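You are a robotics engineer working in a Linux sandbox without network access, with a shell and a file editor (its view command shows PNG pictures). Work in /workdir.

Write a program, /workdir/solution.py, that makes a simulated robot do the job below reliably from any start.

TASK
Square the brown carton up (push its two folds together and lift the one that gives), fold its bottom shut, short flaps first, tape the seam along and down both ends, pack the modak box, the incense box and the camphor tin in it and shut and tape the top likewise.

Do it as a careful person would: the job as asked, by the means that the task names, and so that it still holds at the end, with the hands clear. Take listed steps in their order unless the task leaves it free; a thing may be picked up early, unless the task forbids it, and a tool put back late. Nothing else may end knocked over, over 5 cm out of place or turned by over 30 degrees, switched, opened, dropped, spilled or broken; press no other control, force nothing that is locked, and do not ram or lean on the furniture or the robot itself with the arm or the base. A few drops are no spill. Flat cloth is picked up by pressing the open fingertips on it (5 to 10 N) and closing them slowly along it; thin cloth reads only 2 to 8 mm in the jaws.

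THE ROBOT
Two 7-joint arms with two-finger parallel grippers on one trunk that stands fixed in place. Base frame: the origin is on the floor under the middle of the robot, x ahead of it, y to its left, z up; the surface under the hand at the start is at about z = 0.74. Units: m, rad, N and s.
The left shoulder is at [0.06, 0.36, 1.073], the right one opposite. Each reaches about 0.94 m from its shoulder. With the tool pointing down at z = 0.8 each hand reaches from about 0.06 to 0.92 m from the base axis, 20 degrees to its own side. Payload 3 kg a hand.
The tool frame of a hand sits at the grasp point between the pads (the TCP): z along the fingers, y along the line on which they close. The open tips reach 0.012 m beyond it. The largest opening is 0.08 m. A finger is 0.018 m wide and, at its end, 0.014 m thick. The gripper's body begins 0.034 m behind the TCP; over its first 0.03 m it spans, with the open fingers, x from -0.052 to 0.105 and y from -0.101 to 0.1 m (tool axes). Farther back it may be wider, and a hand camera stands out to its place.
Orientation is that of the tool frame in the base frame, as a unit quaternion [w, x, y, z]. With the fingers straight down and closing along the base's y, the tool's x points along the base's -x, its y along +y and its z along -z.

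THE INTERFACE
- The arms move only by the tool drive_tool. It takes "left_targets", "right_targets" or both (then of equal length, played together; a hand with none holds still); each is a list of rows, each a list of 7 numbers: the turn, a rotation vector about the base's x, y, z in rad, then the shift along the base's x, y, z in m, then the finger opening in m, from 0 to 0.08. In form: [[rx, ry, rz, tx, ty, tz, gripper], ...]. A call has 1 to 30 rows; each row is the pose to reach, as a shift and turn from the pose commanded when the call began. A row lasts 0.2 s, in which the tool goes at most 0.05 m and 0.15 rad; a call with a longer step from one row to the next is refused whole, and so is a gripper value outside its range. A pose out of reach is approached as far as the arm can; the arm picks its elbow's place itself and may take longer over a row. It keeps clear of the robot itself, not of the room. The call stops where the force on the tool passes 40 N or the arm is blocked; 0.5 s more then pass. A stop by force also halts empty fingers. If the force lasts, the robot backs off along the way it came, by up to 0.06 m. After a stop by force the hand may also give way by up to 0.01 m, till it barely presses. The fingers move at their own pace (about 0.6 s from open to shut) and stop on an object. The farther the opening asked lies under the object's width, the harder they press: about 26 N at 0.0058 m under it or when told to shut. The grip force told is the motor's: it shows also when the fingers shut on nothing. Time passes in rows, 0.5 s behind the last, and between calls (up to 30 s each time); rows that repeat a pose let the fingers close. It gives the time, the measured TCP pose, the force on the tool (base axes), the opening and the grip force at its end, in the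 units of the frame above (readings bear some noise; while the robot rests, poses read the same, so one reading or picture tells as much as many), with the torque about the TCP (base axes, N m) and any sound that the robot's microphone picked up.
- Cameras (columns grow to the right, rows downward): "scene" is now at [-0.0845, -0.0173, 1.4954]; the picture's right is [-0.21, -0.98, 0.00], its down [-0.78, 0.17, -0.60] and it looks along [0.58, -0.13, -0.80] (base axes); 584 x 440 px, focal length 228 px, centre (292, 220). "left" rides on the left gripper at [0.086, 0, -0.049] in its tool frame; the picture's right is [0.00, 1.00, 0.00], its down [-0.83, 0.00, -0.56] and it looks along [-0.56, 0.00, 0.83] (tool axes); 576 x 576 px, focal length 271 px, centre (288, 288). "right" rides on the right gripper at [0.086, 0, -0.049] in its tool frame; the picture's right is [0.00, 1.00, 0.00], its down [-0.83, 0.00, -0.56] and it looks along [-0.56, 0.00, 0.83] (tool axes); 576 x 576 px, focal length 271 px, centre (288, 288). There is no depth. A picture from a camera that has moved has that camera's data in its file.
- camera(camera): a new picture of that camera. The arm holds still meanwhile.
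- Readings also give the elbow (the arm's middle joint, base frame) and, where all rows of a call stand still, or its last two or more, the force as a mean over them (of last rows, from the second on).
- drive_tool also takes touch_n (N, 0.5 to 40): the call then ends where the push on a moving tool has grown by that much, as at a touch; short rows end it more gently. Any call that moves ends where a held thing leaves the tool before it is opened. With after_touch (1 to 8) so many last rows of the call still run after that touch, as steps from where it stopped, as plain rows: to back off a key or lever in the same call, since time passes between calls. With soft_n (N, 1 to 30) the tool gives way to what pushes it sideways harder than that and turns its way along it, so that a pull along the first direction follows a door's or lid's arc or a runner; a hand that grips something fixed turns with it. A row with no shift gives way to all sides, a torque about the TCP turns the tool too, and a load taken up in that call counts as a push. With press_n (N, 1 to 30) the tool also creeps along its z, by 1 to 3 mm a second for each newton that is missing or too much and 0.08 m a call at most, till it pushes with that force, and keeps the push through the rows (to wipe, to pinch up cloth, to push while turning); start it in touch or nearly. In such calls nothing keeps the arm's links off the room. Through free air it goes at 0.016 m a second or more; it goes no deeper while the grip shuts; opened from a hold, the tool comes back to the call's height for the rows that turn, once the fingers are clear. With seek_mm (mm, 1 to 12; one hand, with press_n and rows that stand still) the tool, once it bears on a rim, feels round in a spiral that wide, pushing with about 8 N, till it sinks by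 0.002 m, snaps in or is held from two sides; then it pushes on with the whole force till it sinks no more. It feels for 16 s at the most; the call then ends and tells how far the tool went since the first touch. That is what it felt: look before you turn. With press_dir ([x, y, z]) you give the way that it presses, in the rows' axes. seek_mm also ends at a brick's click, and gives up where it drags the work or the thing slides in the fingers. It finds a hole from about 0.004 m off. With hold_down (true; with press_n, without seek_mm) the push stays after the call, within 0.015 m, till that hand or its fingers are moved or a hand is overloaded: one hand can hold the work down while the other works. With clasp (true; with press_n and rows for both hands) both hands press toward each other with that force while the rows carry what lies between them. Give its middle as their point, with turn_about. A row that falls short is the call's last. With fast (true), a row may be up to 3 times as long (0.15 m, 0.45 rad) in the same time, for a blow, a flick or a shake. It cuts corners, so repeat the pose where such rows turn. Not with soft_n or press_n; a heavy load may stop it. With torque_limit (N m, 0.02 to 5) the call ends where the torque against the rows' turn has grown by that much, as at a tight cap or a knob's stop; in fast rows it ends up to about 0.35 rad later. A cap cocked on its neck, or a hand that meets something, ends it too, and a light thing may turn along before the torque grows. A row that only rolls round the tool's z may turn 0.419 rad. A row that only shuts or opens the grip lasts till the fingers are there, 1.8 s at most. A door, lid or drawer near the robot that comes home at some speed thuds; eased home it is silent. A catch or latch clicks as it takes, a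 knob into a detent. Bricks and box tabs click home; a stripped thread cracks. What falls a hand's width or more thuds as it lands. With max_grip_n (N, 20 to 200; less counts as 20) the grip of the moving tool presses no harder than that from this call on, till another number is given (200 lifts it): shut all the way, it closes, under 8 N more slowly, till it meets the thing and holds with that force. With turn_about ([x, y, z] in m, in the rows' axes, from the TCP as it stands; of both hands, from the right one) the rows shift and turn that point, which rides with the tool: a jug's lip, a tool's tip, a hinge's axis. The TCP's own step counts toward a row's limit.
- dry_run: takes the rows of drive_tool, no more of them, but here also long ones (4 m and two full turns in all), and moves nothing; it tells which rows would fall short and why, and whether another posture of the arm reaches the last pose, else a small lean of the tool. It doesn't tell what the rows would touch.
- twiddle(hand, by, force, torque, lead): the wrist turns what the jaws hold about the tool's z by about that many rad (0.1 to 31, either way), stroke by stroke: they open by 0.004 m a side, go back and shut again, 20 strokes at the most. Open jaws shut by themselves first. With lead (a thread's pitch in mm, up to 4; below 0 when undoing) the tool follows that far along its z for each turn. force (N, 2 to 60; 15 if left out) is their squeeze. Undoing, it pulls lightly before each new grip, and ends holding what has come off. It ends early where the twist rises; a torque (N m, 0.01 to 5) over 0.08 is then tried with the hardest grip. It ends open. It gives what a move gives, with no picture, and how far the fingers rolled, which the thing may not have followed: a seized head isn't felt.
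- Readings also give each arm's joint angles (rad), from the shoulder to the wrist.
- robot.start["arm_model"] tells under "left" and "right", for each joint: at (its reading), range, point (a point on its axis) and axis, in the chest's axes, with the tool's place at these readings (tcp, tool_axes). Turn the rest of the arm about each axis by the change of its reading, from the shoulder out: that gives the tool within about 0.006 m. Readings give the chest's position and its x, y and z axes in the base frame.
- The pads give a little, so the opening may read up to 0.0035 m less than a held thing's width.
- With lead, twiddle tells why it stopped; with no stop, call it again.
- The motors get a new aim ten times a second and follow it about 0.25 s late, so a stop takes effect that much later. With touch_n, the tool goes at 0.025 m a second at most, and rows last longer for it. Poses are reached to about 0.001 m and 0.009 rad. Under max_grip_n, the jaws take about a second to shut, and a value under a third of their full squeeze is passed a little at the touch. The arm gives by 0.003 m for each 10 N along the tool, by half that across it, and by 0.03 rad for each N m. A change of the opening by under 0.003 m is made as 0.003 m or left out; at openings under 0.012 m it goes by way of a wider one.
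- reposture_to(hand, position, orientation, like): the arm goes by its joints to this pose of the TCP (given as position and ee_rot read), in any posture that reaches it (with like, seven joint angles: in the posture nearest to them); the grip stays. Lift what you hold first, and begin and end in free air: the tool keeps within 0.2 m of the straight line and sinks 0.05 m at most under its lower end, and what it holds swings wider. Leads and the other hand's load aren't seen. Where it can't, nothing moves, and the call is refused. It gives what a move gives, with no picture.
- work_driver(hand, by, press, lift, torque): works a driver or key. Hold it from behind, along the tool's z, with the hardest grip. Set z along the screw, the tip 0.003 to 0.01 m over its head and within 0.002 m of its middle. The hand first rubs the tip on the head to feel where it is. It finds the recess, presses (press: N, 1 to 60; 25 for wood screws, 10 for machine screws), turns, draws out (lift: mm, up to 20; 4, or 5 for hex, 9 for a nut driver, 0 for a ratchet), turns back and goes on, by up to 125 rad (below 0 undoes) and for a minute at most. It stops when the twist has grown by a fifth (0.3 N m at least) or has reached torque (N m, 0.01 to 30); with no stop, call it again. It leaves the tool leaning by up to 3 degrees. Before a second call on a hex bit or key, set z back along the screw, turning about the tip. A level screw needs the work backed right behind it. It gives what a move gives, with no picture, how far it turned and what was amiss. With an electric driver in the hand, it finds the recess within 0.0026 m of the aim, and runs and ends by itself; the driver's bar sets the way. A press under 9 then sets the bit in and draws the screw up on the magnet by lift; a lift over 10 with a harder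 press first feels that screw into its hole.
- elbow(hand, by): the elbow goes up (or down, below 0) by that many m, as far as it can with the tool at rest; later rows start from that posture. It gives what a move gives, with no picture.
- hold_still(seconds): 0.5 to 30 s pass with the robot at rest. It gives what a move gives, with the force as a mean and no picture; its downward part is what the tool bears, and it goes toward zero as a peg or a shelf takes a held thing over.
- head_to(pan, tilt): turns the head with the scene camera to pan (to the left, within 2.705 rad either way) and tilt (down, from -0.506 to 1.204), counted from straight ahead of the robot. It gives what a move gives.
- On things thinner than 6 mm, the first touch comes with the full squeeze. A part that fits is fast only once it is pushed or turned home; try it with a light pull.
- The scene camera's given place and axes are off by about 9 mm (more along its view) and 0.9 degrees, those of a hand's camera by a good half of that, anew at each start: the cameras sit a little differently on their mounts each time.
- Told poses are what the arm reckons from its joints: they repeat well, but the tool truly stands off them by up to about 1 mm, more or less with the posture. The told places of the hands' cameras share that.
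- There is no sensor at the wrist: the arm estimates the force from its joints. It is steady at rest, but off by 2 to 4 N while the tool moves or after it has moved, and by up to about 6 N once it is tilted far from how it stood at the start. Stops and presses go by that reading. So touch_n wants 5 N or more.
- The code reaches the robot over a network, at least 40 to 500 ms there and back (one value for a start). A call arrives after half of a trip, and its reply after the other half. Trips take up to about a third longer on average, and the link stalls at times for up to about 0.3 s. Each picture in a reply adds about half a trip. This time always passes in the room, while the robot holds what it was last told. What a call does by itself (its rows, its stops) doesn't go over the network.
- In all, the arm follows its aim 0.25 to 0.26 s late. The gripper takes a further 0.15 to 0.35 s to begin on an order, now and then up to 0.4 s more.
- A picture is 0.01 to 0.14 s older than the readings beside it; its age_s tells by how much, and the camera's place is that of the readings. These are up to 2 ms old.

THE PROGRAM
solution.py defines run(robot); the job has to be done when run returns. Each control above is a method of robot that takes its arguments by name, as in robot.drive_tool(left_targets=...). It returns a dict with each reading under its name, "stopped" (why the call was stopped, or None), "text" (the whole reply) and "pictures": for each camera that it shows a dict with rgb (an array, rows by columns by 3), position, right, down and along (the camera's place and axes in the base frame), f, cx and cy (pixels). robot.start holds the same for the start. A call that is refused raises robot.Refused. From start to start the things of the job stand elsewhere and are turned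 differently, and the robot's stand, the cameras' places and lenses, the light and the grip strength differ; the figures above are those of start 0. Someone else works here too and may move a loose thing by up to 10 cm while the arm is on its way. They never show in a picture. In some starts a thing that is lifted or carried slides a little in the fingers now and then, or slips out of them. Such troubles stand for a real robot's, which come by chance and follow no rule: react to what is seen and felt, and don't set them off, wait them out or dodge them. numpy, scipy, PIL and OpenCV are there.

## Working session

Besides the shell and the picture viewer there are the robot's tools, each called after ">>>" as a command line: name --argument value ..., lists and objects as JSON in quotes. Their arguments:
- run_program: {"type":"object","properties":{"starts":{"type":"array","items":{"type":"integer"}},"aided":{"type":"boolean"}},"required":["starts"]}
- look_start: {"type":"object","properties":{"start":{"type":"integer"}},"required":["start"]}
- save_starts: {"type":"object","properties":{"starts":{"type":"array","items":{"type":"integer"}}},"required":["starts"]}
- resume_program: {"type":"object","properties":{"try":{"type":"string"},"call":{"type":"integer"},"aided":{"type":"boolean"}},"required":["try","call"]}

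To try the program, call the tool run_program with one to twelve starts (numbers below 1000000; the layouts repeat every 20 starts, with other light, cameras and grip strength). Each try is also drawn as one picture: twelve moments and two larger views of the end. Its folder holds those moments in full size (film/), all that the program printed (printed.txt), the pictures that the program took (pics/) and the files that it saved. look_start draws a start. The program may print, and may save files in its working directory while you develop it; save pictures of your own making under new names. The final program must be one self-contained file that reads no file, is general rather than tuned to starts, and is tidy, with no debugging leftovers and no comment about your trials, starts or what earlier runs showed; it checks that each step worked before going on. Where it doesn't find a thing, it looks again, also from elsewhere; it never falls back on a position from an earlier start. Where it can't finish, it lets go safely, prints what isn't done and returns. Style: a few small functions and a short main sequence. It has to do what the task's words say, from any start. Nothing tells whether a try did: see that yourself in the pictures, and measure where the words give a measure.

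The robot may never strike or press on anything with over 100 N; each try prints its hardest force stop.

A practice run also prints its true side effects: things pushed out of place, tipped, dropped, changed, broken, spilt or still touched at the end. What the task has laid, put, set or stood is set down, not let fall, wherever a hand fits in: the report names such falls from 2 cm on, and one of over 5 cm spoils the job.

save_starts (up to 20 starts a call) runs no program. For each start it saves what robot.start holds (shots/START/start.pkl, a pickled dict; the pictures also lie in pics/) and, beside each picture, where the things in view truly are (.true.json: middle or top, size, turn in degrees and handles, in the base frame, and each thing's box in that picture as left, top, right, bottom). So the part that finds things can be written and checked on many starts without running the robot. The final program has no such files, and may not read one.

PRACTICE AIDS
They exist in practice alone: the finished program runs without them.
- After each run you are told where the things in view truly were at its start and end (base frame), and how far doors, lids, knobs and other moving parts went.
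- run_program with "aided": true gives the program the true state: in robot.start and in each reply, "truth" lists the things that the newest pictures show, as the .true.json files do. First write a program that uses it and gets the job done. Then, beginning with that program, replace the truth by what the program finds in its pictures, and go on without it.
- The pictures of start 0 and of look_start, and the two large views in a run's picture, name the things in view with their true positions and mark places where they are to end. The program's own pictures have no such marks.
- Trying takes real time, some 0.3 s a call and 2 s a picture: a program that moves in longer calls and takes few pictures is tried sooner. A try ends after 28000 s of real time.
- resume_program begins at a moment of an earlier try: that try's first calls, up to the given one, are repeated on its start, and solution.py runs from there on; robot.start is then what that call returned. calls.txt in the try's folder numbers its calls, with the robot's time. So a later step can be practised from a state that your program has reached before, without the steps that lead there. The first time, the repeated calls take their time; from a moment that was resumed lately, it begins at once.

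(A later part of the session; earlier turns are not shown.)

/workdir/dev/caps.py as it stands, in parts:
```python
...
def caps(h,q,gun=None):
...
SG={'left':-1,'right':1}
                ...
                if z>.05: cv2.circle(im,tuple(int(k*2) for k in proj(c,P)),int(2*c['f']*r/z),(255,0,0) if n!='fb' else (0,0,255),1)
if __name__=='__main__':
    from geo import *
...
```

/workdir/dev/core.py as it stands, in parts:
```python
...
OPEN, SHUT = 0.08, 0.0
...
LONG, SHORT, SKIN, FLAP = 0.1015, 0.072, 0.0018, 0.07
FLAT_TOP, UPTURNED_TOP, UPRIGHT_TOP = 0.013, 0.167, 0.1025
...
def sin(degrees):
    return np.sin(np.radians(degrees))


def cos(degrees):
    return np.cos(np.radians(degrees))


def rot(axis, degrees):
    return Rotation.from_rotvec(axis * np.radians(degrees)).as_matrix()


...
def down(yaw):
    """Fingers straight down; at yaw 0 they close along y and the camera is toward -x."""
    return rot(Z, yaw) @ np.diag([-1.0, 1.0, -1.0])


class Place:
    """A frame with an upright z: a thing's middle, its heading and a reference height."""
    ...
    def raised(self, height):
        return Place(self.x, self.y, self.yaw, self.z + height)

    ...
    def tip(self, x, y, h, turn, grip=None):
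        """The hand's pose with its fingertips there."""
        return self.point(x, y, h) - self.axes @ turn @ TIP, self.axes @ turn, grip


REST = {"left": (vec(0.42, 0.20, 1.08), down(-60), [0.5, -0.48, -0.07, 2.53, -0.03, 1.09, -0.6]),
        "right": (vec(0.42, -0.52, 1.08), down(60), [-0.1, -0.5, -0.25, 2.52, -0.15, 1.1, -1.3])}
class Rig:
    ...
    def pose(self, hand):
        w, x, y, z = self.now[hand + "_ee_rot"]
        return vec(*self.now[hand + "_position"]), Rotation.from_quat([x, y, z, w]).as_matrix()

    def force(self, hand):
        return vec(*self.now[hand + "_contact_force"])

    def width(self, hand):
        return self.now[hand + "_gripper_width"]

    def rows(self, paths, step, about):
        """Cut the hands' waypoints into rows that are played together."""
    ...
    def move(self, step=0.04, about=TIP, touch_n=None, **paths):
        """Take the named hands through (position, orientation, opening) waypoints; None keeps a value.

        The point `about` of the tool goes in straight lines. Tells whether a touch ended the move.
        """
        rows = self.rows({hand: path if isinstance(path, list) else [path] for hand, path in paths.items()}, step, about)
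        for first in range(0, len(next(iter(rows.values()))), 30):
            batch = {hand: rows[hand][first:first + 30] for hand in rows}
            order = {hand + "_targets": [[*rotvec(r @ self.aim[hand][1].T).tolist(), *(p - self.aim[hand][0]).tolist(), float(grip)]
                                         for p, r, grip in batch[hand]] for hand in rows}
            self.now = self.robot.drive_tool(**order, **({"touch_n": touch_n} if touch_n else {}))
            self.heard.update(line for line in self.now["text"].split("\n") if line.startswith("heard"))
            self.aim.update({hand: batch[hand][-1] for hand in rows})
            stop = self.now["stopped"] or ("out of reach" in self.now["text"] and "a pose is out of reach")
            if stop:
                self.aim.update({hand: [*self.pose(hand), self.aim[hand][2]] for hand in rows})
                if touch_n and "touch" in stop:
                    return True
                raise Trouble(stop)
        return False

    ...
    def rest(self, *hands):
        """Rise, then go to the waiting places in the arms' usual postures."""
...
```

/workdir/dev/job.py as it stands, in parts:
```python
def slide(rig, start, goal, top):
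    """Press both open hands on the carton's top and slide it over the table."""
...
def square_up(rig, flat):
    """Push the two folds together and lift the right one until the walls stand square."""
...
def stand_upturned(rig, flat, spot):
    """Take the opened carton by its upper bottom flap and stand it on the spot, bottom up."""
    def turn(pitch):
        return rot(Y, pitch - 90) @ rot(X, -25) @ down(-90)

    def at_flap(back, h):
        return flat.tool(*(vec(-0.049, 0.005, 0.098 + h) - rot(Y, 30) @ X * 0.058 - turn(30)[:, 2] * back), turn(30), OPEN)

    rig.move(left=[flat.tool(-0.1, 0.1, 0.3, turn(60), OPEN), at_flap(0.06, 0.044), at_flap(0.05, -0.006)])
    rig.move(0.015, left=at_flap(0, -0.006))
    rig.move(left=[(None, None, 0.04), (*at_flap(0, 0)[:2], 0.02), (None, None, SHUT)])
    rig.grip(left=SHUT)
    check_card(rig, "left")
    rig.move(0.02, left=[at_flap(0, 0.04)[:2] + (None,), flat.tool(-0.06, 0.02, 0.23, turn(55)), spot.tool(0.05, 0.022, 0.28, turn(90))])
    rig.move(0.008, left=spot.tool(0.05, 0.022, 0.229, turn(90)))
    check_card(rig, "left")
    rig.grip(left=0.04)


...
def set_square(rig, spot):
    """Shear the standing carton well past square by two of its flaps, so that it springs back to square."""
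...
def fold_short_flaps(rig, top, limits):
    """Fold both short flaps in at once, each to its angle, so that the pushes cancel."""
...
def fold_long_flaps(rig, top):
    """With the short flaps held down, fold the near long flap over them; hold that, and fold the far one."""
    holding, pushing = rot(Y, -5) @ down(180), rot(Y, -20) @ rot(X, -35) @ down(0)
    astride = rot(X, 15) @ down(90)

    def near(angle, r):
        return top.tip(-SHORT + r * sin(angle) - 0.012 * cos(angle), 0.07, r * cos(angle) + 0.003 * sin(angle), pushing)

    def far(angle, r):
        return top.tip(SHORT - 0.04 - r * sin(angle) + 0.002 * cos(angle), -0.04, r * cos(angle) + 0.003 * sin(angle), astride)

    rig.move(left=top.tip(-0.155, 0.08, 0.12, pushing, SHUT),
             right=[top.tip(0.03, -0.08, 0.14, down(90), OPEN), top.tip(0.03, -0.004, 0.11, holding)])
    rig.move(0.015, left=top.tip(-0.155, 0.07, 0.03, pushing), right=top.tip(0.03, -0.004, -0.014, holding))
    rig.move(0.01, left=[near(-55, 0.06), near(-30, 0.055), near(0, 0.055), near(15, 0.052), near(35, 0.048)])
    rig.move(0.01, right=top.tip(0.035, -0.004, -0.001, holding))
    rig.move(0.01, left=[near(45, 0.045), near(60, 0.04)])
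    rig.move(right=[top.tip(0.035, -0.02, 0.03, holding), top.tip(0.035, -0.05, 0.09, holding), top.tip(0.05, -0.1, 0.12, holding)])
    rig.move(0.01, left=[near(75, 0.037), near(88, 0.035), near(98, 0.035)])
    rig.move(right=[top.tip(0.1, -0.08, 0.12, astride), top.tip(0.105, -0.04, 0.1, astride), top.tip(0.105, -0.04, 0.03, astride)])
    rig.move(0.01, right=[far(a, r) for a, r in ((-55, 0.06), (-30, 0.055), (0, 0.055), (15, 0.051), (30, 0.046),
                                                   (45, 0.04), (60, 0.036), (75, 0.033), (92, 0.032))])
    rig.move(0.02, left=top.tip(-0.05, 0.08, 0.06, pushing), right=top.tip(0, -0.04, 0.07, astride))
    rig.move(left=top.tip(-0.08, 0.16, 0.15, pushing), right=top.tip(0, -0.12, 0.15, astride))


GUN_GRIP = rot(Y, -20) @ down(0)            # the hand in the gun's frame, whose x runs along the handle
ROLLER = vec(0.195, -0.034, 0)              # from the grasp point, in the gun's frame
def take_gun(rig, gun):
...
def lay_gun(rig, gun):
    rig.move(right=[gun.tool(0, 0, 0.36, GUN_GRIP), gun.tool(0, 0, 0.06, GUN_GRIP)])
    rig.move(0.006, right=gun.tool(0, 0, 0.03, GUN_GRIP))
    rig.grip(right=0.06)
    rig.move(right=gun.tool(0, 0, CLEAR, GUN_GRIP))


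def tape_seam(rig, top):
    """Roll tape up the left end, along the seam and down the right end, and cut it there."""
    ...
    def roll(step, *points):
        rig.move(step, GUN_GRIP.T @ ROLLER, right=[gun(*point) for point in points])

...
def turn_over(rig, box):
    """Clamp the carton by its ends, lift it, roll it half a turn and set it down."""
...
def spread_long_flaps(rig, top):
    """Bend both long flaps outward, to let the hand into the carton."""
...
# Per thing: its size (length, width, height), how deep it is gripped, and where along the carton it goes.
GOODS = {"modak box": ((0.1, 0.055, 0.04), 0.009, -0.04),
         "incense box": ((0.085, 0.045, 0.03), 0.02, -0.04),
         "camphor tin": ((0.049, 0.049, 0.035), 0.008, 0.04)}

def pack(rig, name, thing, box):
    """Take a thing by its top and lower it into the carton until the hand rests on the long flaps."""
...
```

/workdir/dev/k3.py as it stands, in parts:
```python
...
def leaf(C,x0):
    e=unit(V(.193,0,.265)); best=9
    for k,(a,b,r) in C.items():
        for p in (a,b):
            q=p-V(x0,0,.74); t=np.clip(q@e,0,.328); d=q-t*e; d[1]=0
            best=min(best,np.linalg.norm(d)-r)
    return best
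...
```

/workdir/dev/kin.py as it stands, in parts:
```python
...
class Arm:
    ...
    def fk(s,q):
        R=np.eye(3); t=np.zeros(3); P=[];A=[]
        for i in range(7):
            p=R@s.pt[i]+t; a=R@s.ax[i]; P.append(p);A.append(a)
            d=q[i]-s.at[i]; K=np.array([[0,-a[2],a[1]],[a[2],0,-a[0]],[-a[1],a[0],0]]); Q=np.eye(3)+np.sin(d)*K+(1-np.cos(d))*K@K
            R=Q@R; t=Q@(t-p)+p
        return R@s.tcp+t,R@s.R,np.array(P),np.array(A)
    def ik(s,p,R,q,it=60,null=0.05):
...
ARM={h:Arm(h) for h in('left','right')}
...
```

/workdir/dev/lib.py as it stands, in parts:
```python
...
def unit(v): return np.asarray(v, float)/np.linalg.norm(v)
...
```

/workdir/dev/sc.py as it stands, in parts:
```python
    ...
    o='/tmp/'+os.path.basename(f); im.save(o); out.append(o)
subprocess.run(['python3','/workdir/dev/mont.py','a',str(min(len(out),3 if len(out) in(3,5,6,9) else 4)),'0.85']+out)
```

```bash
cd /workdir/dev; cat > mock.py <<'E'
import sys,numpy as np
from caps import ARM,caps,SG,Rot,V,unit,rv
def seg(A,B,r,C,D,s):
    # all pairs capsule distance
    t=np.linspace(0,1,7)[None,:,None]; P=A[:,None]+(B-A)[:,None]*t; E=D-C
    d=P[:,:,None]-C[None,None]; u=np.clip((d*E).sum(-1)/(E*E).sum(-1),0,1)
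    return np.linalg.norm(d-u[...,None]*E,axis=-1).min(1)-r[:,None]-s[None]
def arr(C,keep=None):
    n=[k for k in C if keep is None or k in keep]; return n,np.array([C[k][0] for k in n]),np.array([C[k][1] for k in n]),np.array([C[k][2] for k in n])
def clr(C1,C2,k1=None,k2=None):
    n,*a=arr(C1,k1); m,*b=arr(C2,k2); D=seg(*a,*b); i,j=np.unravel_index(D.argmin(),D.shape); return round(float(D[i,j]),3),n[i],m[j]
E=unit(V(.193,0,.265))
class Mock:
    def __init__(s,ns,foot=.59):
        s.ns=ns; s.foot=foot; s.gun=None; s.q={h:ARM[h].ik(*ns['REST'][h][:2],ns['REST'][h][2],20,0)[0] for h in ARM}; s.cmd={h:list(ns['REST'][h][:2]) for h in ARM}; s.w={h:.08 for h in ARM}; s.n=0; s.reset(); s.start=s.reply(); s.log=False
    def reset(s): s.m={h:(9,) for h in ARM}; s.e={h:(0,) for h in ARM}; s.c=(9,); s.l=(9,); s.sc=(9,)
    def reply(s):
        r={'stopped':None,'text':''}
        for h in ARM:
            p,R=s.cmd[h]; r[h+'_position']=p; r[h+'_ee_rot']=np.roll(Rot.from_matrix(R).as_quat(),1); r[h+'_gripper_width']=s.w[h]; r[h+'_contact_force']=V(0,30 if h=='left' else -30,0)
        return r
    def reposture_to(s,hand,position,orientation,like):
        R=Rot.from_quat(np.roll(orientation,-1)).as_matrix(); s.cmd[hand]=[np.array(position),R]; s.q[hand]=ARM[hand].ik(position,R,like,40,0)[0]; return s.reply()
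    def drive_tool(s,**kw):
        s.n+=1; rows={h:kw[h+'_targets'] for h in ARM if h+'_targets' in kw}; base={h:list(s.cmd[h]) for h in rows}; N=len(next(iter(rows.values()))); last=None
        for i in range(N):
            mv=0
            for h in rows:
                r=rows[h][i]; p=base[h][0]+r[3:6]; R=Rot.from_rotvec(r[:3]).as_matrix()@base[h][1]; s.cmd[h]=[p,R]; s.w[h]=r[6]
                p0,R0=ARM[h].fk(s.q[h])[:2]; mv=max(mv,np.linalg.norm(p-p0)/.02,np.linalg.norm(rv(R@R0.T))/.08)
            if mv<1 and i<N-1: continue
            for h in rows:
                s.q[h],e,m=ARM[h].ik(*s.cmd[h],s.q[h],it=10 if mv<1.6 else 12,null=.005); A=ARM[h]; mm=np.minimum(s.q[h]-A.rng[:,0],A.rng[:,1]-s.q[h])
                s.m[h]=min(s.m[h],(round(float(m),2),'j%d'%(mm.argmin()+1),s.n)); s.e[h]=max(s.e[h],(round(float(e),3),s.n))
            C={h:caps(h,s.q[h],s.gun if h=='right' else None) for h in ARM}
            s.c=min(s.c,(*clr(C['left'],C['right'],None,[k for k in C['right'] if k!='nose']),s.n))
            for h in rows:
                n,A,B,r=arr(C[h]); P=np.r_[A,B]-V(s.foot,0,.74); d=P-np.clip(P@E,0,.328)[:,None]*E; d=np.hypot(d[:,0],d[:,2])-np.r_[r,r]; s.l=min(s.l,(round(float(d.min()),3),h[0]+'.'+n[d.argmin()%len(n)],s.n))
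                s.sc=min(s.sc,(*clr(C[h],C[h],('base','sh','up'),('l6','l7','l7b','hand','cam','handle','roll','fb')),h[0],s.n))
        if s.log: print('  ',s.n,s.q['left'].round(2),s.q['right'].round(2),clr(C['left'],C['right']))
        return s.reply()
    def rep(s,tag):
        f=lambda t:' '.join(map(str,t))
        print(f"{tag:22s} L[{f(s.m['left'])}] R[{f(s.m['right'])}]",*[f'ERR{h[0]}[{f(s.e[h])}]' for h in ARM if s.e[h][0]>.002],f"arms[{f(s.c)}] leaf[{f(s.l)}] self[{f(s.sc)}]"); s.reset()
def load(*files):
    ns={}; exec('\n'.join(open('/workdir/dev/'+f).read() for f in files or('core.py','job.py')),ns)
    ns['check_card']=lambda *a:None; ns['Rig'].bear=lambda *a,**k:None
    return ns
def trial(ns,tag,fn,foot=.59,log=False,gun=False):
    m=Mock(ns,foot); m.log=log; rig=ns['Rig'](m)
    if gun: m.gun=ns['GUN_GRIP'].T
    try: fn(rig)
    except ns['Trouble'] as e: print('T',e)
    m.rep(tag); return m
if __name__=='__main__':
    ns=load(); globals().update({k:v for k,v in ns.items() if k[0]!='_'})
    def f(rig): t=Place(.453,-.151,1.4,.907); fold_short_flaps(rig,t,(120,120)); rig.robot.rep('short'); fold_long_flaps(rig,t)
    trial(ns,'long',f,.665,True)
E
time python3 mock.py
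```

```text
   1 [ 0.77  0.05 -0.01  2.43  1.4   0.5  -0.44] [ 0.1  -0.22 -0.15  2.7   0.91  0.96 -0.72] (0.173, 'hand', 'hand')
   2 [ 0.81  0.28  0.05  2.26  1.57  0.43 -0.56] [ 0.21 -0.06 -0.06  2.69  1.16  0.8  -0.84] (0.051, 'hand', 'hand')
   3 [ 0.77  0.02  0.    2.43  1.33  0.5  -0.36] [ 0.11 -0.27 -0.14  2.7   0.88  0.98 -0.66] (0.157, 'hand', 'hand')
   4 [ 0.69 -0.26 -0.05  2.53  1.04  0.65 -0.13] [ 0.05 -0.43 -0.16  2.62  0.73  1.16 -0.5 ] (0.237, 'hand', 'hand')
short                  L[0.5 j4 4] R[0.33 j4 2] arms[0.047 hand hand 2] leaf[0.247 r.hand 2] self[0.161 up fb r 1]
   5 [ 0.75 -0.27  0.5   2.69  0.99  0.01  0.2 ] [ 0.49 -0.22 -0.02  2.45 -0.06  0.83 -2.67] (0.059, 'hand', 'l6')
   6 [ 1.35  0.08 -0.22  2.31  2.86 -0.06 -1.83] [ 0.48  0.03 -0.03  2.55 -0.08  0.48 -2.64] (0.035, 'hand', 'l6')
   7 [ 0.84  0.13  0.23  2.32  1.86 -0.01 -0.89] [ 0.48  0.03 -0.03  2.55 -0.08  0.48 -2.64] (-0.016, 'hand', 'l6')
   8 [ 0.84  0.13  0.23  2.32  1.86 -0.01 -0.89] [ 0.48  0.01 -0.03  2.53 -0.07  0.52 -2.65] (-0.006, 'hand', 'l6')
   9 [ 0.85  0.19  0.19  2.27  2.    0.01 -1.06] [ 0.48  0.01 -0.03  2.53 -0.07  0.52 -2.65] (-0.004, 'l6', 'fb')
   10 [ 0.85  0.19  0.19  2.27  2.    0.01 -1.06] [ 0.4  -0.27 -0.15  2.48 -0.08  0.85 -2.86] (0.074, 'l6', 'fb')
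   11 [ 0.88  0.25  0.12  2.22  2.15  0.04 -1.24] [ 0.4  -0.27 -0.15  2.48 -0.08  0.85 -2.86] (0.085, 'l6', 'fb')
   12 [ 0.88  0.25  0.12  2.22  2.15  0.04 -1.24] [ 0.36  0.09 -0.08  2.32  0.41  0.7  -1.63] (0.066, 'l6', 'l6')
   13 [ 0.88  0.25  0.12  2.22  2.15  0.04 -1.24] [ 0.42 -0.11 -0.06  2.67  0.48  0.55 -1.64] (0.025, 'l6', 'fb')
   14 [ 0.77  0.06  0.29  2.39  1.64  0.01 -0.67] [ 0.39 -0.27 -0.05  2.63  0.36  0.73 -1.52] (0.058, 'fb', 'fb')
   15 [ 0.64 -0.44  0.3   2.73  1.01  0.25 -0.05] [ 0.28 -0.45 -0.15  2.55  0.23  1.01 -1.58] (0.202, 'hand', 'l6')
long                   L[0.0 j5 6] R[0.37 j4 13] ERRl[0.011 6] arms[-0.024 hand l6 7] leaf[0.155 r.hand 12] self[0.157 up fb r 6]
real	0m0.978s
user	0m1.016s
sys	0m0.077s
```

```bash
cd /workdir/dev; python3 - <<'E'
s=open('job.py').read()
s=s.replace("rot(Y, -5) @ down(180), rot(Y, -20) @ rot(X, -35) @ down(0)","rot(Y, -5) @ down(180), rot(Y, PA) @ rot(X, -PB) @ down(-90)")
s=s.replace("-SHORT + r * sin(angle) - 0.012 * cos(angle), 0.07, r * cos(angle) + 0.003 * sin(angle), pushing","-SHORT + r * sin(angle) - 0.016 * cos(angle), 0.085, r * cos(angle) + 0.01 * sin(angle), pushing")
s=s.replace("top.tip(-0.155, 0.08, 0.12, pushing, SHUT)","top.tip(-0.155, 0.1, 0.12, pushing, SHUT)").replace("top.tip(-0.155, 0.07, 0.03, pushing)","top.tip(-0.155, 0.085, 0.03, pushing)").replace("top.tip(-0.05, 0.08, 0.06, pushing)","top.tip(-0.05, 0.1, 0.06, pushing)")
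open('job.py','w').write(s)
E
cat > m1.py <<'E'
from mock import *
ns=load(); globals().update({k:v for k,v in ns.items() if k[0]!='_'})
for PA,PB in((0,40),(0,50),(0,60),(10,50)):
  ns['PA']=PA; ns['PB']=PB
  for x,y,z in((.45,-.07,.907),(.45,-.28,.907),(.45,-.07,.8425),(.45,-.28,.8425),(.52,-.1,.907)):
    def f(rig): t=Place(x,y,0,z); fold_short_flaps(rig,t,(120,120)); rig.robot.reset(); fold_long_flaps(rig,t)
    trial(ns,f'{PA} {PB} {x} {y} {z}',f,x+.14)
E
python3 m1.py
```

```text
0 40 0.45 -0.07 0.907  L[0.15 j4 5] R[0.4 j4 5] arms[0.003 hand hand 9] leaf[0.098 r.hand 12] self[0.132 base l6 l 5]
0 40 0.45 -0.28 0.907  L[0.67 j4 15] R[0.3 j4 13] arms[0.003 hand hand 9] leaf[0.098 r.hand 12] self[0.139 up fb r 6]
0 40 0.45 -0.07 0.8425 L[0.17 j4 5] R[0.35 j4 5] arms[0.003 hand hand 9] leaf[0.06 r.hand 12] self[0.138 base l6 l 5]
0 40 0.45 -0.28 0.8425 L[0.66 j4 15] R[0.3 j4 14] arms[0.002 l6 fb 9] leaf[0.06 r.hand 12] self[0.139 up fb r 10]
0 40 0.52 -0.1 0.907   L[0.38 j4 5] R[0.61 j4 5] arms[0.003 hand hand 9] leaf[0.098 r.hand 12] self[0.178 up fb r 6]
0 50 0.45 -0.07 0.907  L[0.14 j4 5] R[0.4 j4 5] arms[0.012 hand hand 9] leaf[0.098 r.hand 12] self[0.127 base l6 l 5]
0 50 0.45 -0.28 0.907  L[0.66 j4 15] R[0.3 j4 13] arms[0.012 hand hand 9] leaf[0.098 r.hand 12] self[0.139 up fb r 6]
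0 50 0.45 -0.07 0.8425 L[0.17 j4 5] R[0.35 j4 5] arms[0.012 hand hand 9] leaf[0.06 r.hand 12] self[0.135 sh l7b l 6]
0 50 0.45 -0.28 0.8425 L[0.62 j5 6] R[0.3 j4 14] arms[0.012 hand hand 9] leaf[0.06 r.hand 12] self[0.139 up fb r 10]
0 50 0.52 -0.1 0.907   L[0.37 j4 5] R[0.61 j4 5] arms[0.012 hand hand 9] leaf[0.098 r.hand 12] self[0.178 up fb r 6]
0 60 0.45 -0.07 0.907  L[0.13 j4 5] R[0.4 j4 5] arms[0.02 hand hand 9] leaf[0.098 r.hand 12] self[0.115 sh l7b l 6]
0 60 0.45 -0.28 0.907  L[0.57 j5 6] R[0.3 j4 13] arms[0.02 hand hand 9] leaf[0.098 r.hand 12] self[0.139 up fb r 6]
0 60 0.45 -0.07 0.8425 L[0.14 j4 5] R[0.35 j4 5] arms[0.02 hand hand 9] leaf[0.06 r.hand 12] self[0.118 sh l7b l 5]
0 60 0.45 -0.28 0.8425 L[0.46 j5 6] R[0.3 j4 14] arms[0.02 hand hand 9] leaf[0.06 r.hand 12] self[0.139 up fb r 10]
0 60 0.52 -0.1 0.907   L[0.35 j4 5] R[0.61 j4 5] arms[0.02 hand hand 9] leaf[0.098 r.hand 12] self[0.178 up fb r 6]
10 50 0.45 -0.07 0.907 L[0.17 j4 5] R[0.4 j4 5] arms[0.012 hand hand 8] leaf[0.098 r.hand 12] self[0.137 sh l6 l 5]
10 50 0.45 -0.28 0.907 L[0.68 j4 15] R[0.3 j4 13] arms[0.012 hand hand 8] leaf[0.098 r.hand 12] self[0.139 up fb r 6]
10 50 0.45 -0.07 0.8425 L[0.19 j4 5] R[0.35 j4 5] arms[0.012 hand hand 8] leaf[0.06 r.hand 12] self[0.142 base l6 l 5]
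10 50 0.45 -0.28 0.8425 L[0.68 j4 15] R[0.3 j4 14] arms[0.012 hand hand 8] leaf[0.06 r.hand 12] self[0.139 up fb r 10]
10 50 0.52 -0.1 0.907  L[0.41 j4 5] R[0.61 j4 5] arms[0.012 hand hand 8] leaf[0.098 r.hand 12] self[0.178 up fb r 6]
```

```bash
cd /workdir/dev; sed -i 's/rot(Y, PA) @ rot(X, -PB)/rot(X, -55)/; s/, -0.004, 0.11, holding/, -0.007, 0.11, holding/; s/, -0.004, -0.014, holding/, -0.007, -0.014, holding/; s/, -0.004, -0.001, holding/, -0.007, -0.001, holding/' job.py
cat > m2.py <<'E'
from mock import *
ns=load(); globals().update({k:v for k,v in ns.items() if k[0]!='_'})
which=sys.argv[1:] or 'slide sq flip spread pack tape'.split()
for x,y,foot in((.45,-.11,.59),(.45,-.28,.62),(.51,-.11,.75)):
    print('=====',x,y,foot); sp=Place(x,y); fl=Place(x+.01,y)
    if 'slide' in which:
        trial(ns,'slide flat +',lambda r:slide(r,Place(x-.06,y,26),fl,FLAT_TOP),foot)
        trial(ns,'slide flat -',lambda r:slide(r,Place(x-.06,y,-32),fl,FLAT_TOP),foot)
    def f(r): square_up(r,fl); r.robot.rep('square'); r.rest('right'); stand_upturned(r,fl,sp); r.robot.rep('stand'); set_square(r,sp)
    if 'sq' in which: trial(ns,'set',f,foot)
    if 'flip' in which: trial(ns,'flip',lambda r:turn_over(r,sp),foot)
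    if 'spread' in which: trial(ns,'spread',lambda r:spread_long_flaps(r,sp.raised(.099)),foot)
    if 'pack' in which:
      for n,p in(('modak box',Place(x-.13,y+.27,-60)),('incense box',Place(x,y+.27,-125)),('camphor tin',Place(x+.1,y+.27,-180))):
        def f(r):
            r.width=lambda h:GOODS[n][0][1]; pack(r,n,p,sp)
        trial(ns,n,f,foot)
    ts=Place(max(.37,x-.08 if foot<.7 else .5,min(.43,foot-.25)),np.clip(y,-.22,-.13),-33)
    for top in(UPTURNED_TOP,UPRIGHT_TOP):
        if 'slide' in which: trial(ns,'slide',lambda r:slide(r,sp,ts,top),foot)
        def f(r):
            r.width=lambda h:.022; g=Place(x-.06,y-.3,10); take_gun(r,g); r.robot.rep('take'); r.robot.gun=GUN_GRIP.T; tape_seam(r,ts.raised(top)); r.robot.rep('tape %.2f %.2f'%(ts.x,ts.y)); r.robot.gun=None; lay_gun(r,g)
        if 'tape' in which: trial(ns,'lay',f,foot)
E
time python3 m2.py | cut -c1-170
```

```text
===== 0.45 -0.11 0.59
slide flat +           L[0.4 j4 2] R[0.36 j4 2] arms[0.061 l7b l6 3] leaf[0.067 l.hand 4] self[0.153 up fb r 1]
slide flat -           L[0.53 j4 1] R[0.0 j4 2] ERRr[0.024 2] arms[-0.008 fb l6 3] leaf[0.067 l.hand 4] self[0.085 base l6 r 2]
square                 L[0.47 j6 6] R[0.0 j7 3] ERRr[0.005 3] arms[0.141 con cam 6] leaf[0.062 l.hand 3] self[0.123 up fb r 2]
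stand                  L[0.0 j3 14] R[0.43 j4 9] ERRl[0.005 14] arms[0.202 l6 fb 9] leaf[0.153 l.hand 15] self[0.093 sh fb l 10]
set                    L[0.19 j3 17] R[0.14 j4 20] arms[0.041 con hand 18] leaf[0.135 l.hand 20] self[0.126 sh l6 r 21]
flip                   L[0.48 j4 2] R[0.36 j4 7] arms[0.186 fing fing 7] leaf[0.074 l.hand 9] self[0.159 up fb r 1]
spread                 L[0.0 j7 3] R[0.5 j4 1] ERRl[0.006 3] arms[-0.01 l6 fb 3] leaf[0.022 r.cam 3] self[0.142 up fb l 3]
modak box              L[0.09 j4 1] R[9] arms[0.185 l7b fb 5] leaf[0.097 l.hand 6] self[0.108 up fb l 2]
incense box            L[0.43 j4 1] R[9] arms[0.185 l7b fb 5] leaf[0.085 l.hand 2] self[0.154 up fb l 4]
camphor tin            L[0.0 j7 5] R[9] ERRl[0.055 5] arms[0.261 l7b fb 5] leaf[0.002 l.cam 2] self[0.162 up fb l 1]
slide                  L[0.53 j4 1] R[0.0 j4 4] ERRr[0.019 4] arms[0.052 con con 4] leaf[0.166 l.hand 3] self[0.087 base l6 r 4]
take                   L[9] R[0.0 j4 1] ERRr[0.054 4] arms[0.396 fb fb 4] leaf[0.187 r.fing 3] self[0.038 sh l6 r 4]
tape 0.37 -0.13        L[0.0 j1 22] R[0.17 j4 6] ERRl[0.108 22] arms[-0.005 con roll 14] leaf[0.09 r.l7b 6] self[0.06 sh handle r 17]
lay                    L[9] R[0.0 j4 23] ERRr[0.043 26] arms[0.241 fb elb 26] leaf[0.187 r.fing 24] self[0.034 sh l6 r 23]
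slide                  L[0.53 j4 1] R[0.0 j4 4] ERRr[0.02 5] arms[0.031 fb fb 4] leaf[0.128 l.hand 3] self[0.085 base l6 r 4]
take                   L[9] R[0.0 j4 1] ERRr[0.054 4] arms[0.396 fb fb 4] leaf[0.187 r.fing 3] self[0.038 sh l6 r 4]
tape 0.37 -0.13        L[0.0 j6 13] R[0.16 j4 6] arms[-0.005 con roll 14] leaf[0.045 r.l7b 6] self[0.058 sh handle r 16]
lay                    L[9] R[0.0 j4 23] ERRr[0.043 26] arms[0.205 l6 fb 26] leaf[0.188 r.fing 24] self[0.034 sh l6 r 23]
===== 0.45 -0.28 0.62
slide flat +           L[0.51 j4 1] R[0.3 j4 2] arms[0.058 l7b l6 2] leaf[0.091 l.hand 4] self[0.148 up fb r 2]
slide flat -           L[0.55 j4 1] R[0.0 j4 2] ERRr[0.098 2] arms[0.037 l6 l6 3] leaf[0.091 l.hand 4] self[0.042 sh l6 r 3]
square                 L[0.52 j4 1] R[0.35 j4 5] arms[0.141 con cam 6] leaf[0.086 l.hand 3] self[0.137 up fb r 5]
stand                  L[0.77 j4 10] R[0.47 j4 9] arms[0.044 l7b sh 10] leaf[0.177 l.hand 15] self[0.148 up fb l 10]
set                    L[0.98 j6 20] R[0.16 j4 20] arms[0.041 con hand 18] leaf[0.159 l.hand 21] self[0.12 sh l6 r 20]
flip                   L[0.54 j4 1] R[0.44 j4 7] arms[0.186 fing fing 7] leaf[0.098 l.hand 9] self[0.16 up fb r 1]
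spread                 L[0.19 j7 3] R[0.51 j4 1] arms[-0.003 l6 fb 2] leaf[0.047 r.cam 3] self[0.156 up fb r 1]
modak box              L[0.47 j4 1] R[9] arms[0.04 l7b fb 5] leaf[0.121 l.hand 6] self[0.151 up fb l 2]
incense box            L[0.52 j4 1] R[9] arms[0.04 l7b fb 5] leaf[0.109 l.hand 2] self[0.163 up fb l 1]
camphor tin            L[0.04 j7 5] R[9] arms[0.103 l7b fb 5] leaf[0.026 l.cam 2] self[0.163 up fb l 1]
slide                  L[0.54 j4 1] R[0.0 j4 4] ERRr[0.088 4] arms[0.048 l7b fb 3] leaf[0.19 l.hand 3] self[0.087 base l6 r 4]
take                   L[9] R[0.17 j4 1] arms[0.342 fb elb 2] leaf[0.214 r.fing 2] self[0.105 sh l6 r 4]
tape 0.37 -0.22        L[0.0 j1 22] R[0.33 j4 6] ERRl[0.329 22] arms[-0.005 con roll 14] leaf[0.109 r.l7b 6] self[0.084 sh roll r 16]
lay                    L[9] R[0.17 j4 23] arms[0.188 fb sh 23] leaf[0.214 r.fing 24] self[0.107 sh l6 r 26]
slide                  L[0.54 j4 1] R[0.0 j4 4] ERRr[0.083 5] arms[0.019 fb fb 4] leaf[0.152 l.hand 3] self[0.077 sh l6 r 6]
take                   L[9] R[0.17 j4 1] arms[0.342 fb elb 2] leaf[0.214 r.fing 2] self[0.105 sh l6 r 4]
tape 0.37 -0.22        L[0.0 j1 22] R[0.32 j4 6] ERRl[0.127 22] arms[-0.005 con roll 14] leaf[0.069 r.l7b 6] self[0.089 sh roll r 20]
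lay                    L[9] R[0.17 j4 23] arms[0.199 fb sh 23] leaf[0.214 r.fing 24] self[0.108 sh l6 r 26]
===== 0.51 -0.11 0.75
slide flat +           L[0.5 j4 1] R[0.49 j4 1] arms[0.064 l7b fb 3] leaf[0.149 l.hand 4] self[0.156 up fb r 1]
slide flat -           L[0.54 j4 1] R[0.12 j4 2] arms[0.0 fb fb 3] leaf[0.149 l.hand 4] self[0.128 base l6 r 2]
square                 L[0.52 j4 1] R[0.03 j7 4] arms[0.141 con cam 6] leaf[0.145 l.hand 3] self[0.149 up fb r 3]
stand                  L[0.0 j3 14] R[0.46 j7 9] ERRl[0.052 14] arms[0.171 fa sh 11] leaf[0.233 l.hand 15] self[0.129 sh fb l 10]
set                    L[0.19 j3 17] R[0.32 j4 21] arms[0.041 con hand 18] leaf[0.216 l.hand 20] self[0.156 up fb r 17]
flip                   L[0.53 j4 1] R[0.53 j4 1] arms[0.186 fing fing 7] leaf[0.157 l.hand 9] self[0.16 up fb r 1]
spread                 L[0.12 j7 3] R[0.51 j4 1] arms[-0.014 l7b fb 2] leaf[0.103 r.cam 3] self[0.15 up fb l 5]
modak box              L[0.24 j4 1] R[9] arms[0.21 l7b fb 5] leaf[0.178 l.hand 6] self[0.131 up fb l 1]
incense box            L[0.52 j4 1] R[9] arms[0.201 l6 fb 5] leaf[0.169 l.hand 2] self[0.162 up fb l 1]
camphor tin            L[0.0 j7 5] R[9] ERRl[0.035 5] arms[0.281 l7b fb 5] leaf[0.083 l.cam 2] self[0.163 up fb l 1]
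slide                  L[0.54 j4 1] R[0.33 j4 4] arms[0.038 fb fb 4] leaf[0.225 l.hand 4] self[0.155 up fb r 4]
take                   L[9] R[0.11 j4 1] arms[0.263 fb elb 3] leaf[0.283 r.fing 2] self[0.108 sh l6 r 4]
tape 0.50 -0.13        L[0.0 j1 22] R[0.32 j4 6] ERRl[0.025 22] ERRr[0.021 6] arms[-0.005 con roll 14] leaf[0.118 r.l7b 6] self[0.138 sh handle r 17]
lay                    L[9] R[0.2 j4 26] arms[0.259 hand fing 23] leaf[0.283 r.fing 24] self[0.031 sh fb r 23]
slide                  L[0.54 j4 1] R[0.32 j4 6] arms[0.023 fb fb 4] leaf[0.187 l.hand 4] self[0.149 up fb r 6]
take                   L[9] R[0.11 j4 1] arms[0.263 fb elb 3] leaf[0.283 r.fing 2] self[0.108 sh l6 r 4]
tape 0.50 -0.13        L[0.0 j1 22] R[0.0 j1 14] ERRl[0.004 22] ERRr[1.505 15] arms[-0.107 l6 elb 14] leaf[-0.058 r.roll 17] self[0.089 up roll r 15]
lay                    L[9] R[0.0 j5 23] ERRr[0.98 23] arms[0.256 l6 sh 23] leaf[0.283 r.fing 24] self[0.141 sh l7b r 26]
real	0m12.544s
user	0m12.398s
sys	0m0.085s
```

```bash
cd /workdir/dev; python3 - <<'E'
s=open('mock.py').read()
s=s.replace("mm=np.minimum(s.q[h]-A.rng[:,0],A.rng[:,1]-s.q[h])","mm=np.minimum(s.q[h]-A.rng[:,0],A.rng[:,1]-s.q[h]); mm[5]=min(mm[5],s.q[h][5]); m=mm.min()")
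open('mock.py','w').write(s)
E
cat > m3.py <<'E'
from mock import *
for ql,qr in(([1.54,0.25,-0.55,2.04,-0.15,0.76,1.16],[2.18,-0.7,-1.67,2.08,-0.59,1.31,-2.38]),([1.18,0.08,-0.02,2.33,2.35,-0.06,-1.29],[0.51,0.03,-0.05,2.55,-0.08,0.48,-2.64])):
    print(clr(caps('left',ql),caps('right',qr)))
ns=load(); globals().update({k:v for k,v in ns.items() if k[0]!='_'})
sp=Place(.45,-.11); fl=Place(.46,-.11)
def f(r): r.robot.log=False; square_up(r,fl); r.rest('right'); r.robot.reset(); r.robot.log=True; stand_upturned(r,fl,sp)
trial(ns,'stand',f)
ts=Place(.417,-.158,-33)
def f(r):
    r.width=lambda h:.022; g=Place(.42,-.526,10); take_gun(r,g); r.robot.reset(); r.robot.gun=GUN_GRIP.T; tape_seam(r,ts.raised(.167))
trial(ns,'tape',f,.665,True)
E
python3 m3.py; grep -h " l p=" ../runs/02[5-9]*/printed.txt | cut -c1-200
```

```text
(0.022, 'l7b', 'fb')
(0.006, 'hand', 'l6')
   10 [-0.64 -1.16  1.99  2.68  0.17 -0.56 -0.06] [-0.11 -0.5  -0.28  2.53 -0.15  1.1  -1.34] (0.211, 'l7b', 'sh')
   11 [-0.8  -1.23  2.04  2.54  0.14 -0.58 -0.04] [-0.11 -0.5  -0.28  2.53 -0.15  1.1  -1.34] (0.203, 'fa', 'sh')
   12 [-0.8  -1.21  2.02  2.55  0.13 -0.58 -0.05] [-0.11 -0.5  -0.28  2.53 -0.15  1.1  -1.34] (0.204, 'fa', 'sh')
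   13 [-0.8  -1.22  2.02  2.55  0.12 -0.58 -0.05] [-0.11 -0.5  -0.28  2.53 -0.15  1.1  -1.34] (0.204, 'fa', 'sh')
   14 [-2.03 -0.19  2.77  2.06  0.63  0.69 -1.27] [-0.11 -0.5  -0.28  2.53 -0.15  1.1  -1.34] (0.289, 'fb', 'fb')
   15 [-1.99 -0.28  2.73  2.08  0.77  0.63 -1.39] [-0.11 -0.5  -0.28  2.53 -0.15  1.1  -1.34] (0.288, 'fb', 'fb')
   16 [-1.97 -0.28  2.71  2.08  0.77  0.63 -1.39] [-0.11 -0.5  -0.28  2.53 -0.15  1.1  -1.34] (0.287, 'fb', 'fb')
stand                  L[-0.58 j6 11] R[9] ERRl[0.005 14] arms[0.202 l7b sh 10] leaf[0.153 l.hand 15] self[0.093 sh fb l 10]
   1 [ 0.5  -0.48 -0.07  2.53 -0.04  1.09 -0.6 ] [ 0.64  0.22 -0.92  2.69  1.61  0.32 -1.98] (0.363, 'fb', 'elb')
   2 [ 0.5  -0.48 -0.07  2.53 -0.04  1.09 -0.6 ] [ 0.55  0.51 -0.81  2.6   1.93  0.5  -2.2 ] (0.312, 'fb', 'elb')
   3 [ 0.5  -0.48 -0.07  2.53 -0.04  1.09 -0.6 ] [ 0.55  0.51 -0.81  2.6   1.93  0.5  -2.2 ] (0.312, 'fb', 'elb')
   4 [ 0.5  -0.48 -0.07  2.53 -0.04  1.09 -0.6 ] [-0.22 -0.63 -0.28  2.75  0.06  0.73 -0.69] (0.453, 'hand', 'sh')
   5 [ 0.91 -0.45 -0.02  2.64  0.46  0.52 -0.82] [-0.22 -0.63 -0.28  2.75  0.06  0.73 -0.69] (0.274, 'hand', 'sh')
   6 [ 0.91 -0.45 -0.02  2.64  0.46  0.52 -0.82] [0.17 0.74 0.32 1.31 0.75 1.89 1.21] (0.093, 'hand', 'handle')
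   7 [ 0.95  0.26  0.12  2.16  0.5   0.25 -0.76] [0.17 0.74 0.32 1.31 0.75 1.89 1.21] (0.066, 'l6', 'elb')
   8 [ 0.89  0.39  0.2   2.15  0.6   0.13 -0.88] [0.17 0.74 0.32 1.31 0.75 1.89 1.21] (0.094, 'fb', 'elb')
   9 [ 0.89  0.39  0.2   2.15  0.6   0.13 -0.88] [0.13 0.6  0.32 1.42 0.78 1.94 1.2 ] (0.053, 'hand', 'nose')
   10 [ 0.89  0.39  0.2   2.15  0.6   0.13 -0.88] [0.11 0.54 0.31 1.49 0.78 1.95 1.18] (0.031, 'hand', 'nose')
   11 [ 0.89  0.39  0.2   2.15  0.6   0.13 -0.88] [0.08 0.47 0.3  1.58 0.77 1.96 1.14] (0.01, 'hand', 'nose')
   12 [ 0.93  0.32  0.15  2.16  0.56  0.19 -0.83] [0.08 0.47 0.3  1.58 0.77 1.96 1.14] (0.023, 'hand', 'nose')
   13 [ 2.11  0.46 -0.96  2.42  0.36 -0.04  0.36] [0.08 0.47 0.3  1.58 0.77 1.96 1.14] (0.049, 'hand', 'nose')
   14 [ 2.11  0.46 -0.96  2.42  0.36 -0.04  0.36] [-0.13 -0.02  0.18  2.17  0.67  2.04  0.58] (-0.005, 'con', 'roll')
   15 [ 2.11  0.46 -0.96  2.42  0.36 -0.04  0.36] [-0.28 -0.19 -0.07  2.48  0.53  2.08 -0.42] (0.031, 'hand', 'roll')
   16 [ 2.11  0.46 -0.96  2.42  0.36 -0.04  0.36] [-0.31 -0.18 -0.1   2.5   0.46  2.07 -0.47] (0.036, 'hand', 'roll')
   17 [ 2.11  0.46 -0.96  2.42  0.36 -0.04  0.36] [-0.3  -0.08 -0.1   2.54  0.45  1.95 -0.54] (0.023, 'hand', 'roll')
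   18 [ 2.11  0.46 -0.96  2.42  0.36 -0.04  0.36] [-0.21 -0.11  0.04  2.43  0.56  1.96  0.01] (0.008, 'hand', 'roll')
   19 [ 2.11  0.46 -0.96  2.42  0.36 -0.04  0.36] [-0.27 -0.17 -0.04  2.48  0.44  2.02 -0.11] (0.025, 'hand', 'roll')
   20 [ 2.11  0.46 -0.96  2.42  0.36 -0.04  0.36] [-0.26 -0.29  0.02  2.21  0.55  2.35  0.35] (0.08, 'hand', 'nose')
   21 [ 2.41  0.42 -1.29  2.42  0.33  0.1   0.36] [-0.26 -0.29  0.02  2.21  0.55  2.35  0.35] (0.051, 'hand', 'roll')
   22 [ 2.86  1.24 -1.94  2.69  1.38  0.87 -0.5 ] [-0.26 -0.29  0.02  2.21  0.55  2.35  0.35] (0.17, 'hand', 'roll')
tape                   L[-0.04 j6 13] R[0.32 j4 6] ERRl[0.07 22] arms[-0.005 con roll 14] leaf[0.108 r.l7b 6] self[0.113 base handle r 17]
    l p=[ 0.4148 -0.0511  0.9551] err=[-73.6 -69.9  63.2] rerr=38.3 F=[-1.  -3.   0.9] T=[0.17, -0.03, 0.5] w=0.0 g=26.6 q=[-0.91  1.72  1.35  2.48 -2.86  0.58 -1.87]
    l p=[ 0.3468 -0.0454  1.0672] err=[ 0.2 -0.2  0.4] rerr=0.3 F=[-1.  -0.5  0.5] T=[-0.13, -0.16, 0.18] w=0.0798 g=0.0 q=[-1.18  0.64  2.02  2.6  -0.73  0.37  0.04]
    l p=[ 0.3892 -0.1992  0.9771] err=[-0.3 -0.4  0.3] rerr=0.2 F=[-1.2  0.6  1. ] T=[0.02, -0.14, 0.25] w=0.0798 g=0.0 q=[ 0.03  0.49  0.95  2.18 -0.64  0.14  0.06]
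    l p=[ 0.3552 -0.1419  0.9242] err=[ 1.  -0.8  9.4] rerr=0.6 F=[-1.7 -0.7  2.8] T=[0.11, -0.3, 0.11] w=0.0798 g=0.2 q=[ 1.33  0.24 -0.37  2.3  -1.29  0.16  1.66]
```

```bash
cd /workdir/dev; cat >> mock.py <<'E'
def family(h,p,R,q,n=6,d=.05,every=6):
    A=ARM[h]; out={0:A.ik(p,R,q,30,0)[0]}
    for sg in(1,-1):
        q=out[0].copy(); prev=None
        for i in range(1,n*every+1):
            p0,R0,P,Ax=A.fk(q); v=np.linalg.svd(np.vstack([np.cross(Ax,p0-P).T,Ax.T]))[2][-1]
            v=v*(sg*np.sign(v[0]) if prev is None else np.sign(v@prev)); prev=v; q=A.ik(p,R,q+d*v,4,0)[0]
            if i%every==0: out[sg*i//every]=q
    return dict(sorted(out.items()))
E
cat > m4.py <<'E'
from mock import *
ns=load(); globals().update({k:v for k,v in ns.items() if k[0]!='_'})
fam=family('left',*REST['left'])
for k,q in fam.items(): print(k,q.round(2).tolist(),ARM['left'].fk(q)[2][3].round(2))
for k in(-6,-4,-2,2,4,6):
  REST['left']=(*REST['left'][:2],fam[k]); print('== posture',k)
  for x,y in((.45,-.12),(.45,-.28),(.51,-.12)):
    sp=Place(x,y); fl=Place(x+.01,y)
    trial(ns,'stand',lambda r:stand_upturned(r,fl,sp))
E
python3 m4.py | cut -c1-150
```

```text
-6 [-0.63, -0.81, 0.9, 2.49, 0.63, 1.29, -1.16] [-0.06  0.19  1.33]
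-5 [-0.47, -0.69, 0.78, 2.5, 0.5, 1.21, -1.05] [-0.05  0.24  1.35]
-4 [-0.29, -0.6, 0.64, 2.52, 0.38, 1.16, -0.95] [-0.04  0.28  1.37]
-3 [-0.1, -0.54, 0.47, 2.52, 0.26, 1.12, -0.85] [-0.04  0.31  1.38]
-2 [0.1, -0.5, 0.3, 2.53, 0.16, 1.1, -0.76] [-0.02  0.34  1.39]
-1 [0.3, -0.48, 0.11, 2.53, 0.06, 1.09, -0.68] [-0.01  0.37  1.39]
0 [0.5, -0.48, -0.07, 2.53, -0.04, 1.09, -0.6] [-0.    0.4   1.39]
1 [0.69, -0.5, -0.25, 2.53, -0.13, 1.1, -0.52] [0.01 0.43 1.39]
2 [0.89, -0.53, -0.43, 2.53, -0.24, 1.12, -0.43] [0.03 0.46 1.38]
3 [1.08, -0.58, -0.6, 2.52, -0.35, 1.15, -0.33] [0.05 0.49 1.37]
4 [1.26, -0.67, -0.75, 2.51, -0.47, 1.2, -0.23] [0.07 0.52 1.36]
5 [1.43, -0.78, -0.87, 2.49, -0.6, 1.27, -0.12] [0.1  0.55 1.34]
6 [1.58, -0.92, -0.96, 2.48, -0.73, 1.37, -0.01] [0.13 0.58 1.3 ]
== posture -6
stand                  L[0.11 j6 1] R[9] arms[0.089 fb sh 1] leaf[0.153 l.hand 6] self[0.155 sh l6 l 1]
stand                  L[-0.1 j6 2] R[9] arms[0.005 fb sh 5] leaf[0.153 l.hand 6] self[0.193 up fb l 1]
stand                  L[0.03 j6 1] R[9] arms[0.1 fb sh 5] leaf[0.104 l.hand 6] self[0.181 sh l6 l 1]
== posture -4
stand                  L[-0.58 j6 1] R[9] ERRl[0.017 1] arms[0.191 fa sh 2] leaf[0.153 l.hand 6] self[0.128 sh l6 l 1]
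stand                  L[-0.19 j6 2] R[9] arms[0.044 l7b sh 1] leaf[0.153 l.hand 6] self[0.182 up fb l 1]
stand                  L[-0.58 j6 1] R[9] ERRl[0.041 1] arms[0.171 fa sh 2] leaf[0.104 l.hand 6] self[0.153 sh l6 l 1]
== posture -2
stand                  L[-0.58 j6 2] R[9] ERRl[0.006 2] arms[0.192 l7b sh 1] leaf[0.153 l.hand 6] self[0.115 sh l6 l 1]
stand                  L[0.25 j6 1] R[9] arms[0.044 l7b sh 1] leaf[0.153 l.hand 6] self[0.147 up fb l 1]
stand                  L[-0.58 j6 1] R[9] ERRl[0.04 5] arms[0.17 fa sh 2] leaf[0.104 l.hand 6] self[0.146 sh l6 l 1]
== posture 2
stand                  L[-0.06 j6 1] R[9] arms[0.192 l7b sh 1] leaf[0.153 l.hand 6] self[0.095 up fb l 1]
stand                  L[0.22 j6 1] R[9] arms[0.044 l7b sh 1] leaf[0.153 l.hand 6] self[0.146 up fb l 1]
stand                  L[-0.02 j6 1] R[9] arms[0.213 l7b sh 1] leaf[0.104 l.hand 6] self[0.114 up fb l 1]
== posture 4
stand                  L[-0.02 j6 5] R[9] arms[0.192 l7b sh 1] leaf[0.153 l.hand 6] self[0.095 up fb l 1]
stand                  L[0.14 j6 5] R[9] arms[0.044 l7b sh 1] leaf[0.153 l.hand 6] self[0.135 up fb l 1]
stand                  L[-0.11 j6 5] R[9] arms[0.213 l7b sh 1] leaf[0.104 l.hand 6] self[0.114 up fb l 1]
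== posture 6
stand                  L[-0.58 j6 5] R[9] ERRl[0.197 5] arms[0.189 l6 sh 2] leaf[0.131 l.hand 6] self[0.092 sh fb l 1]
stand                  L[-0.19 j6 2] R[9] arms[0.044 l7b sh 1] leaf[0.153 l.hand 6] self[0.125 up fb l 1]
stand                  L[-0.58 j6 5] R[9] ERRl[0.285 5] arms[0.208 l6 sh 1] leaf[0.079 l.fing 6] self[0.108 up fb l 1]
```

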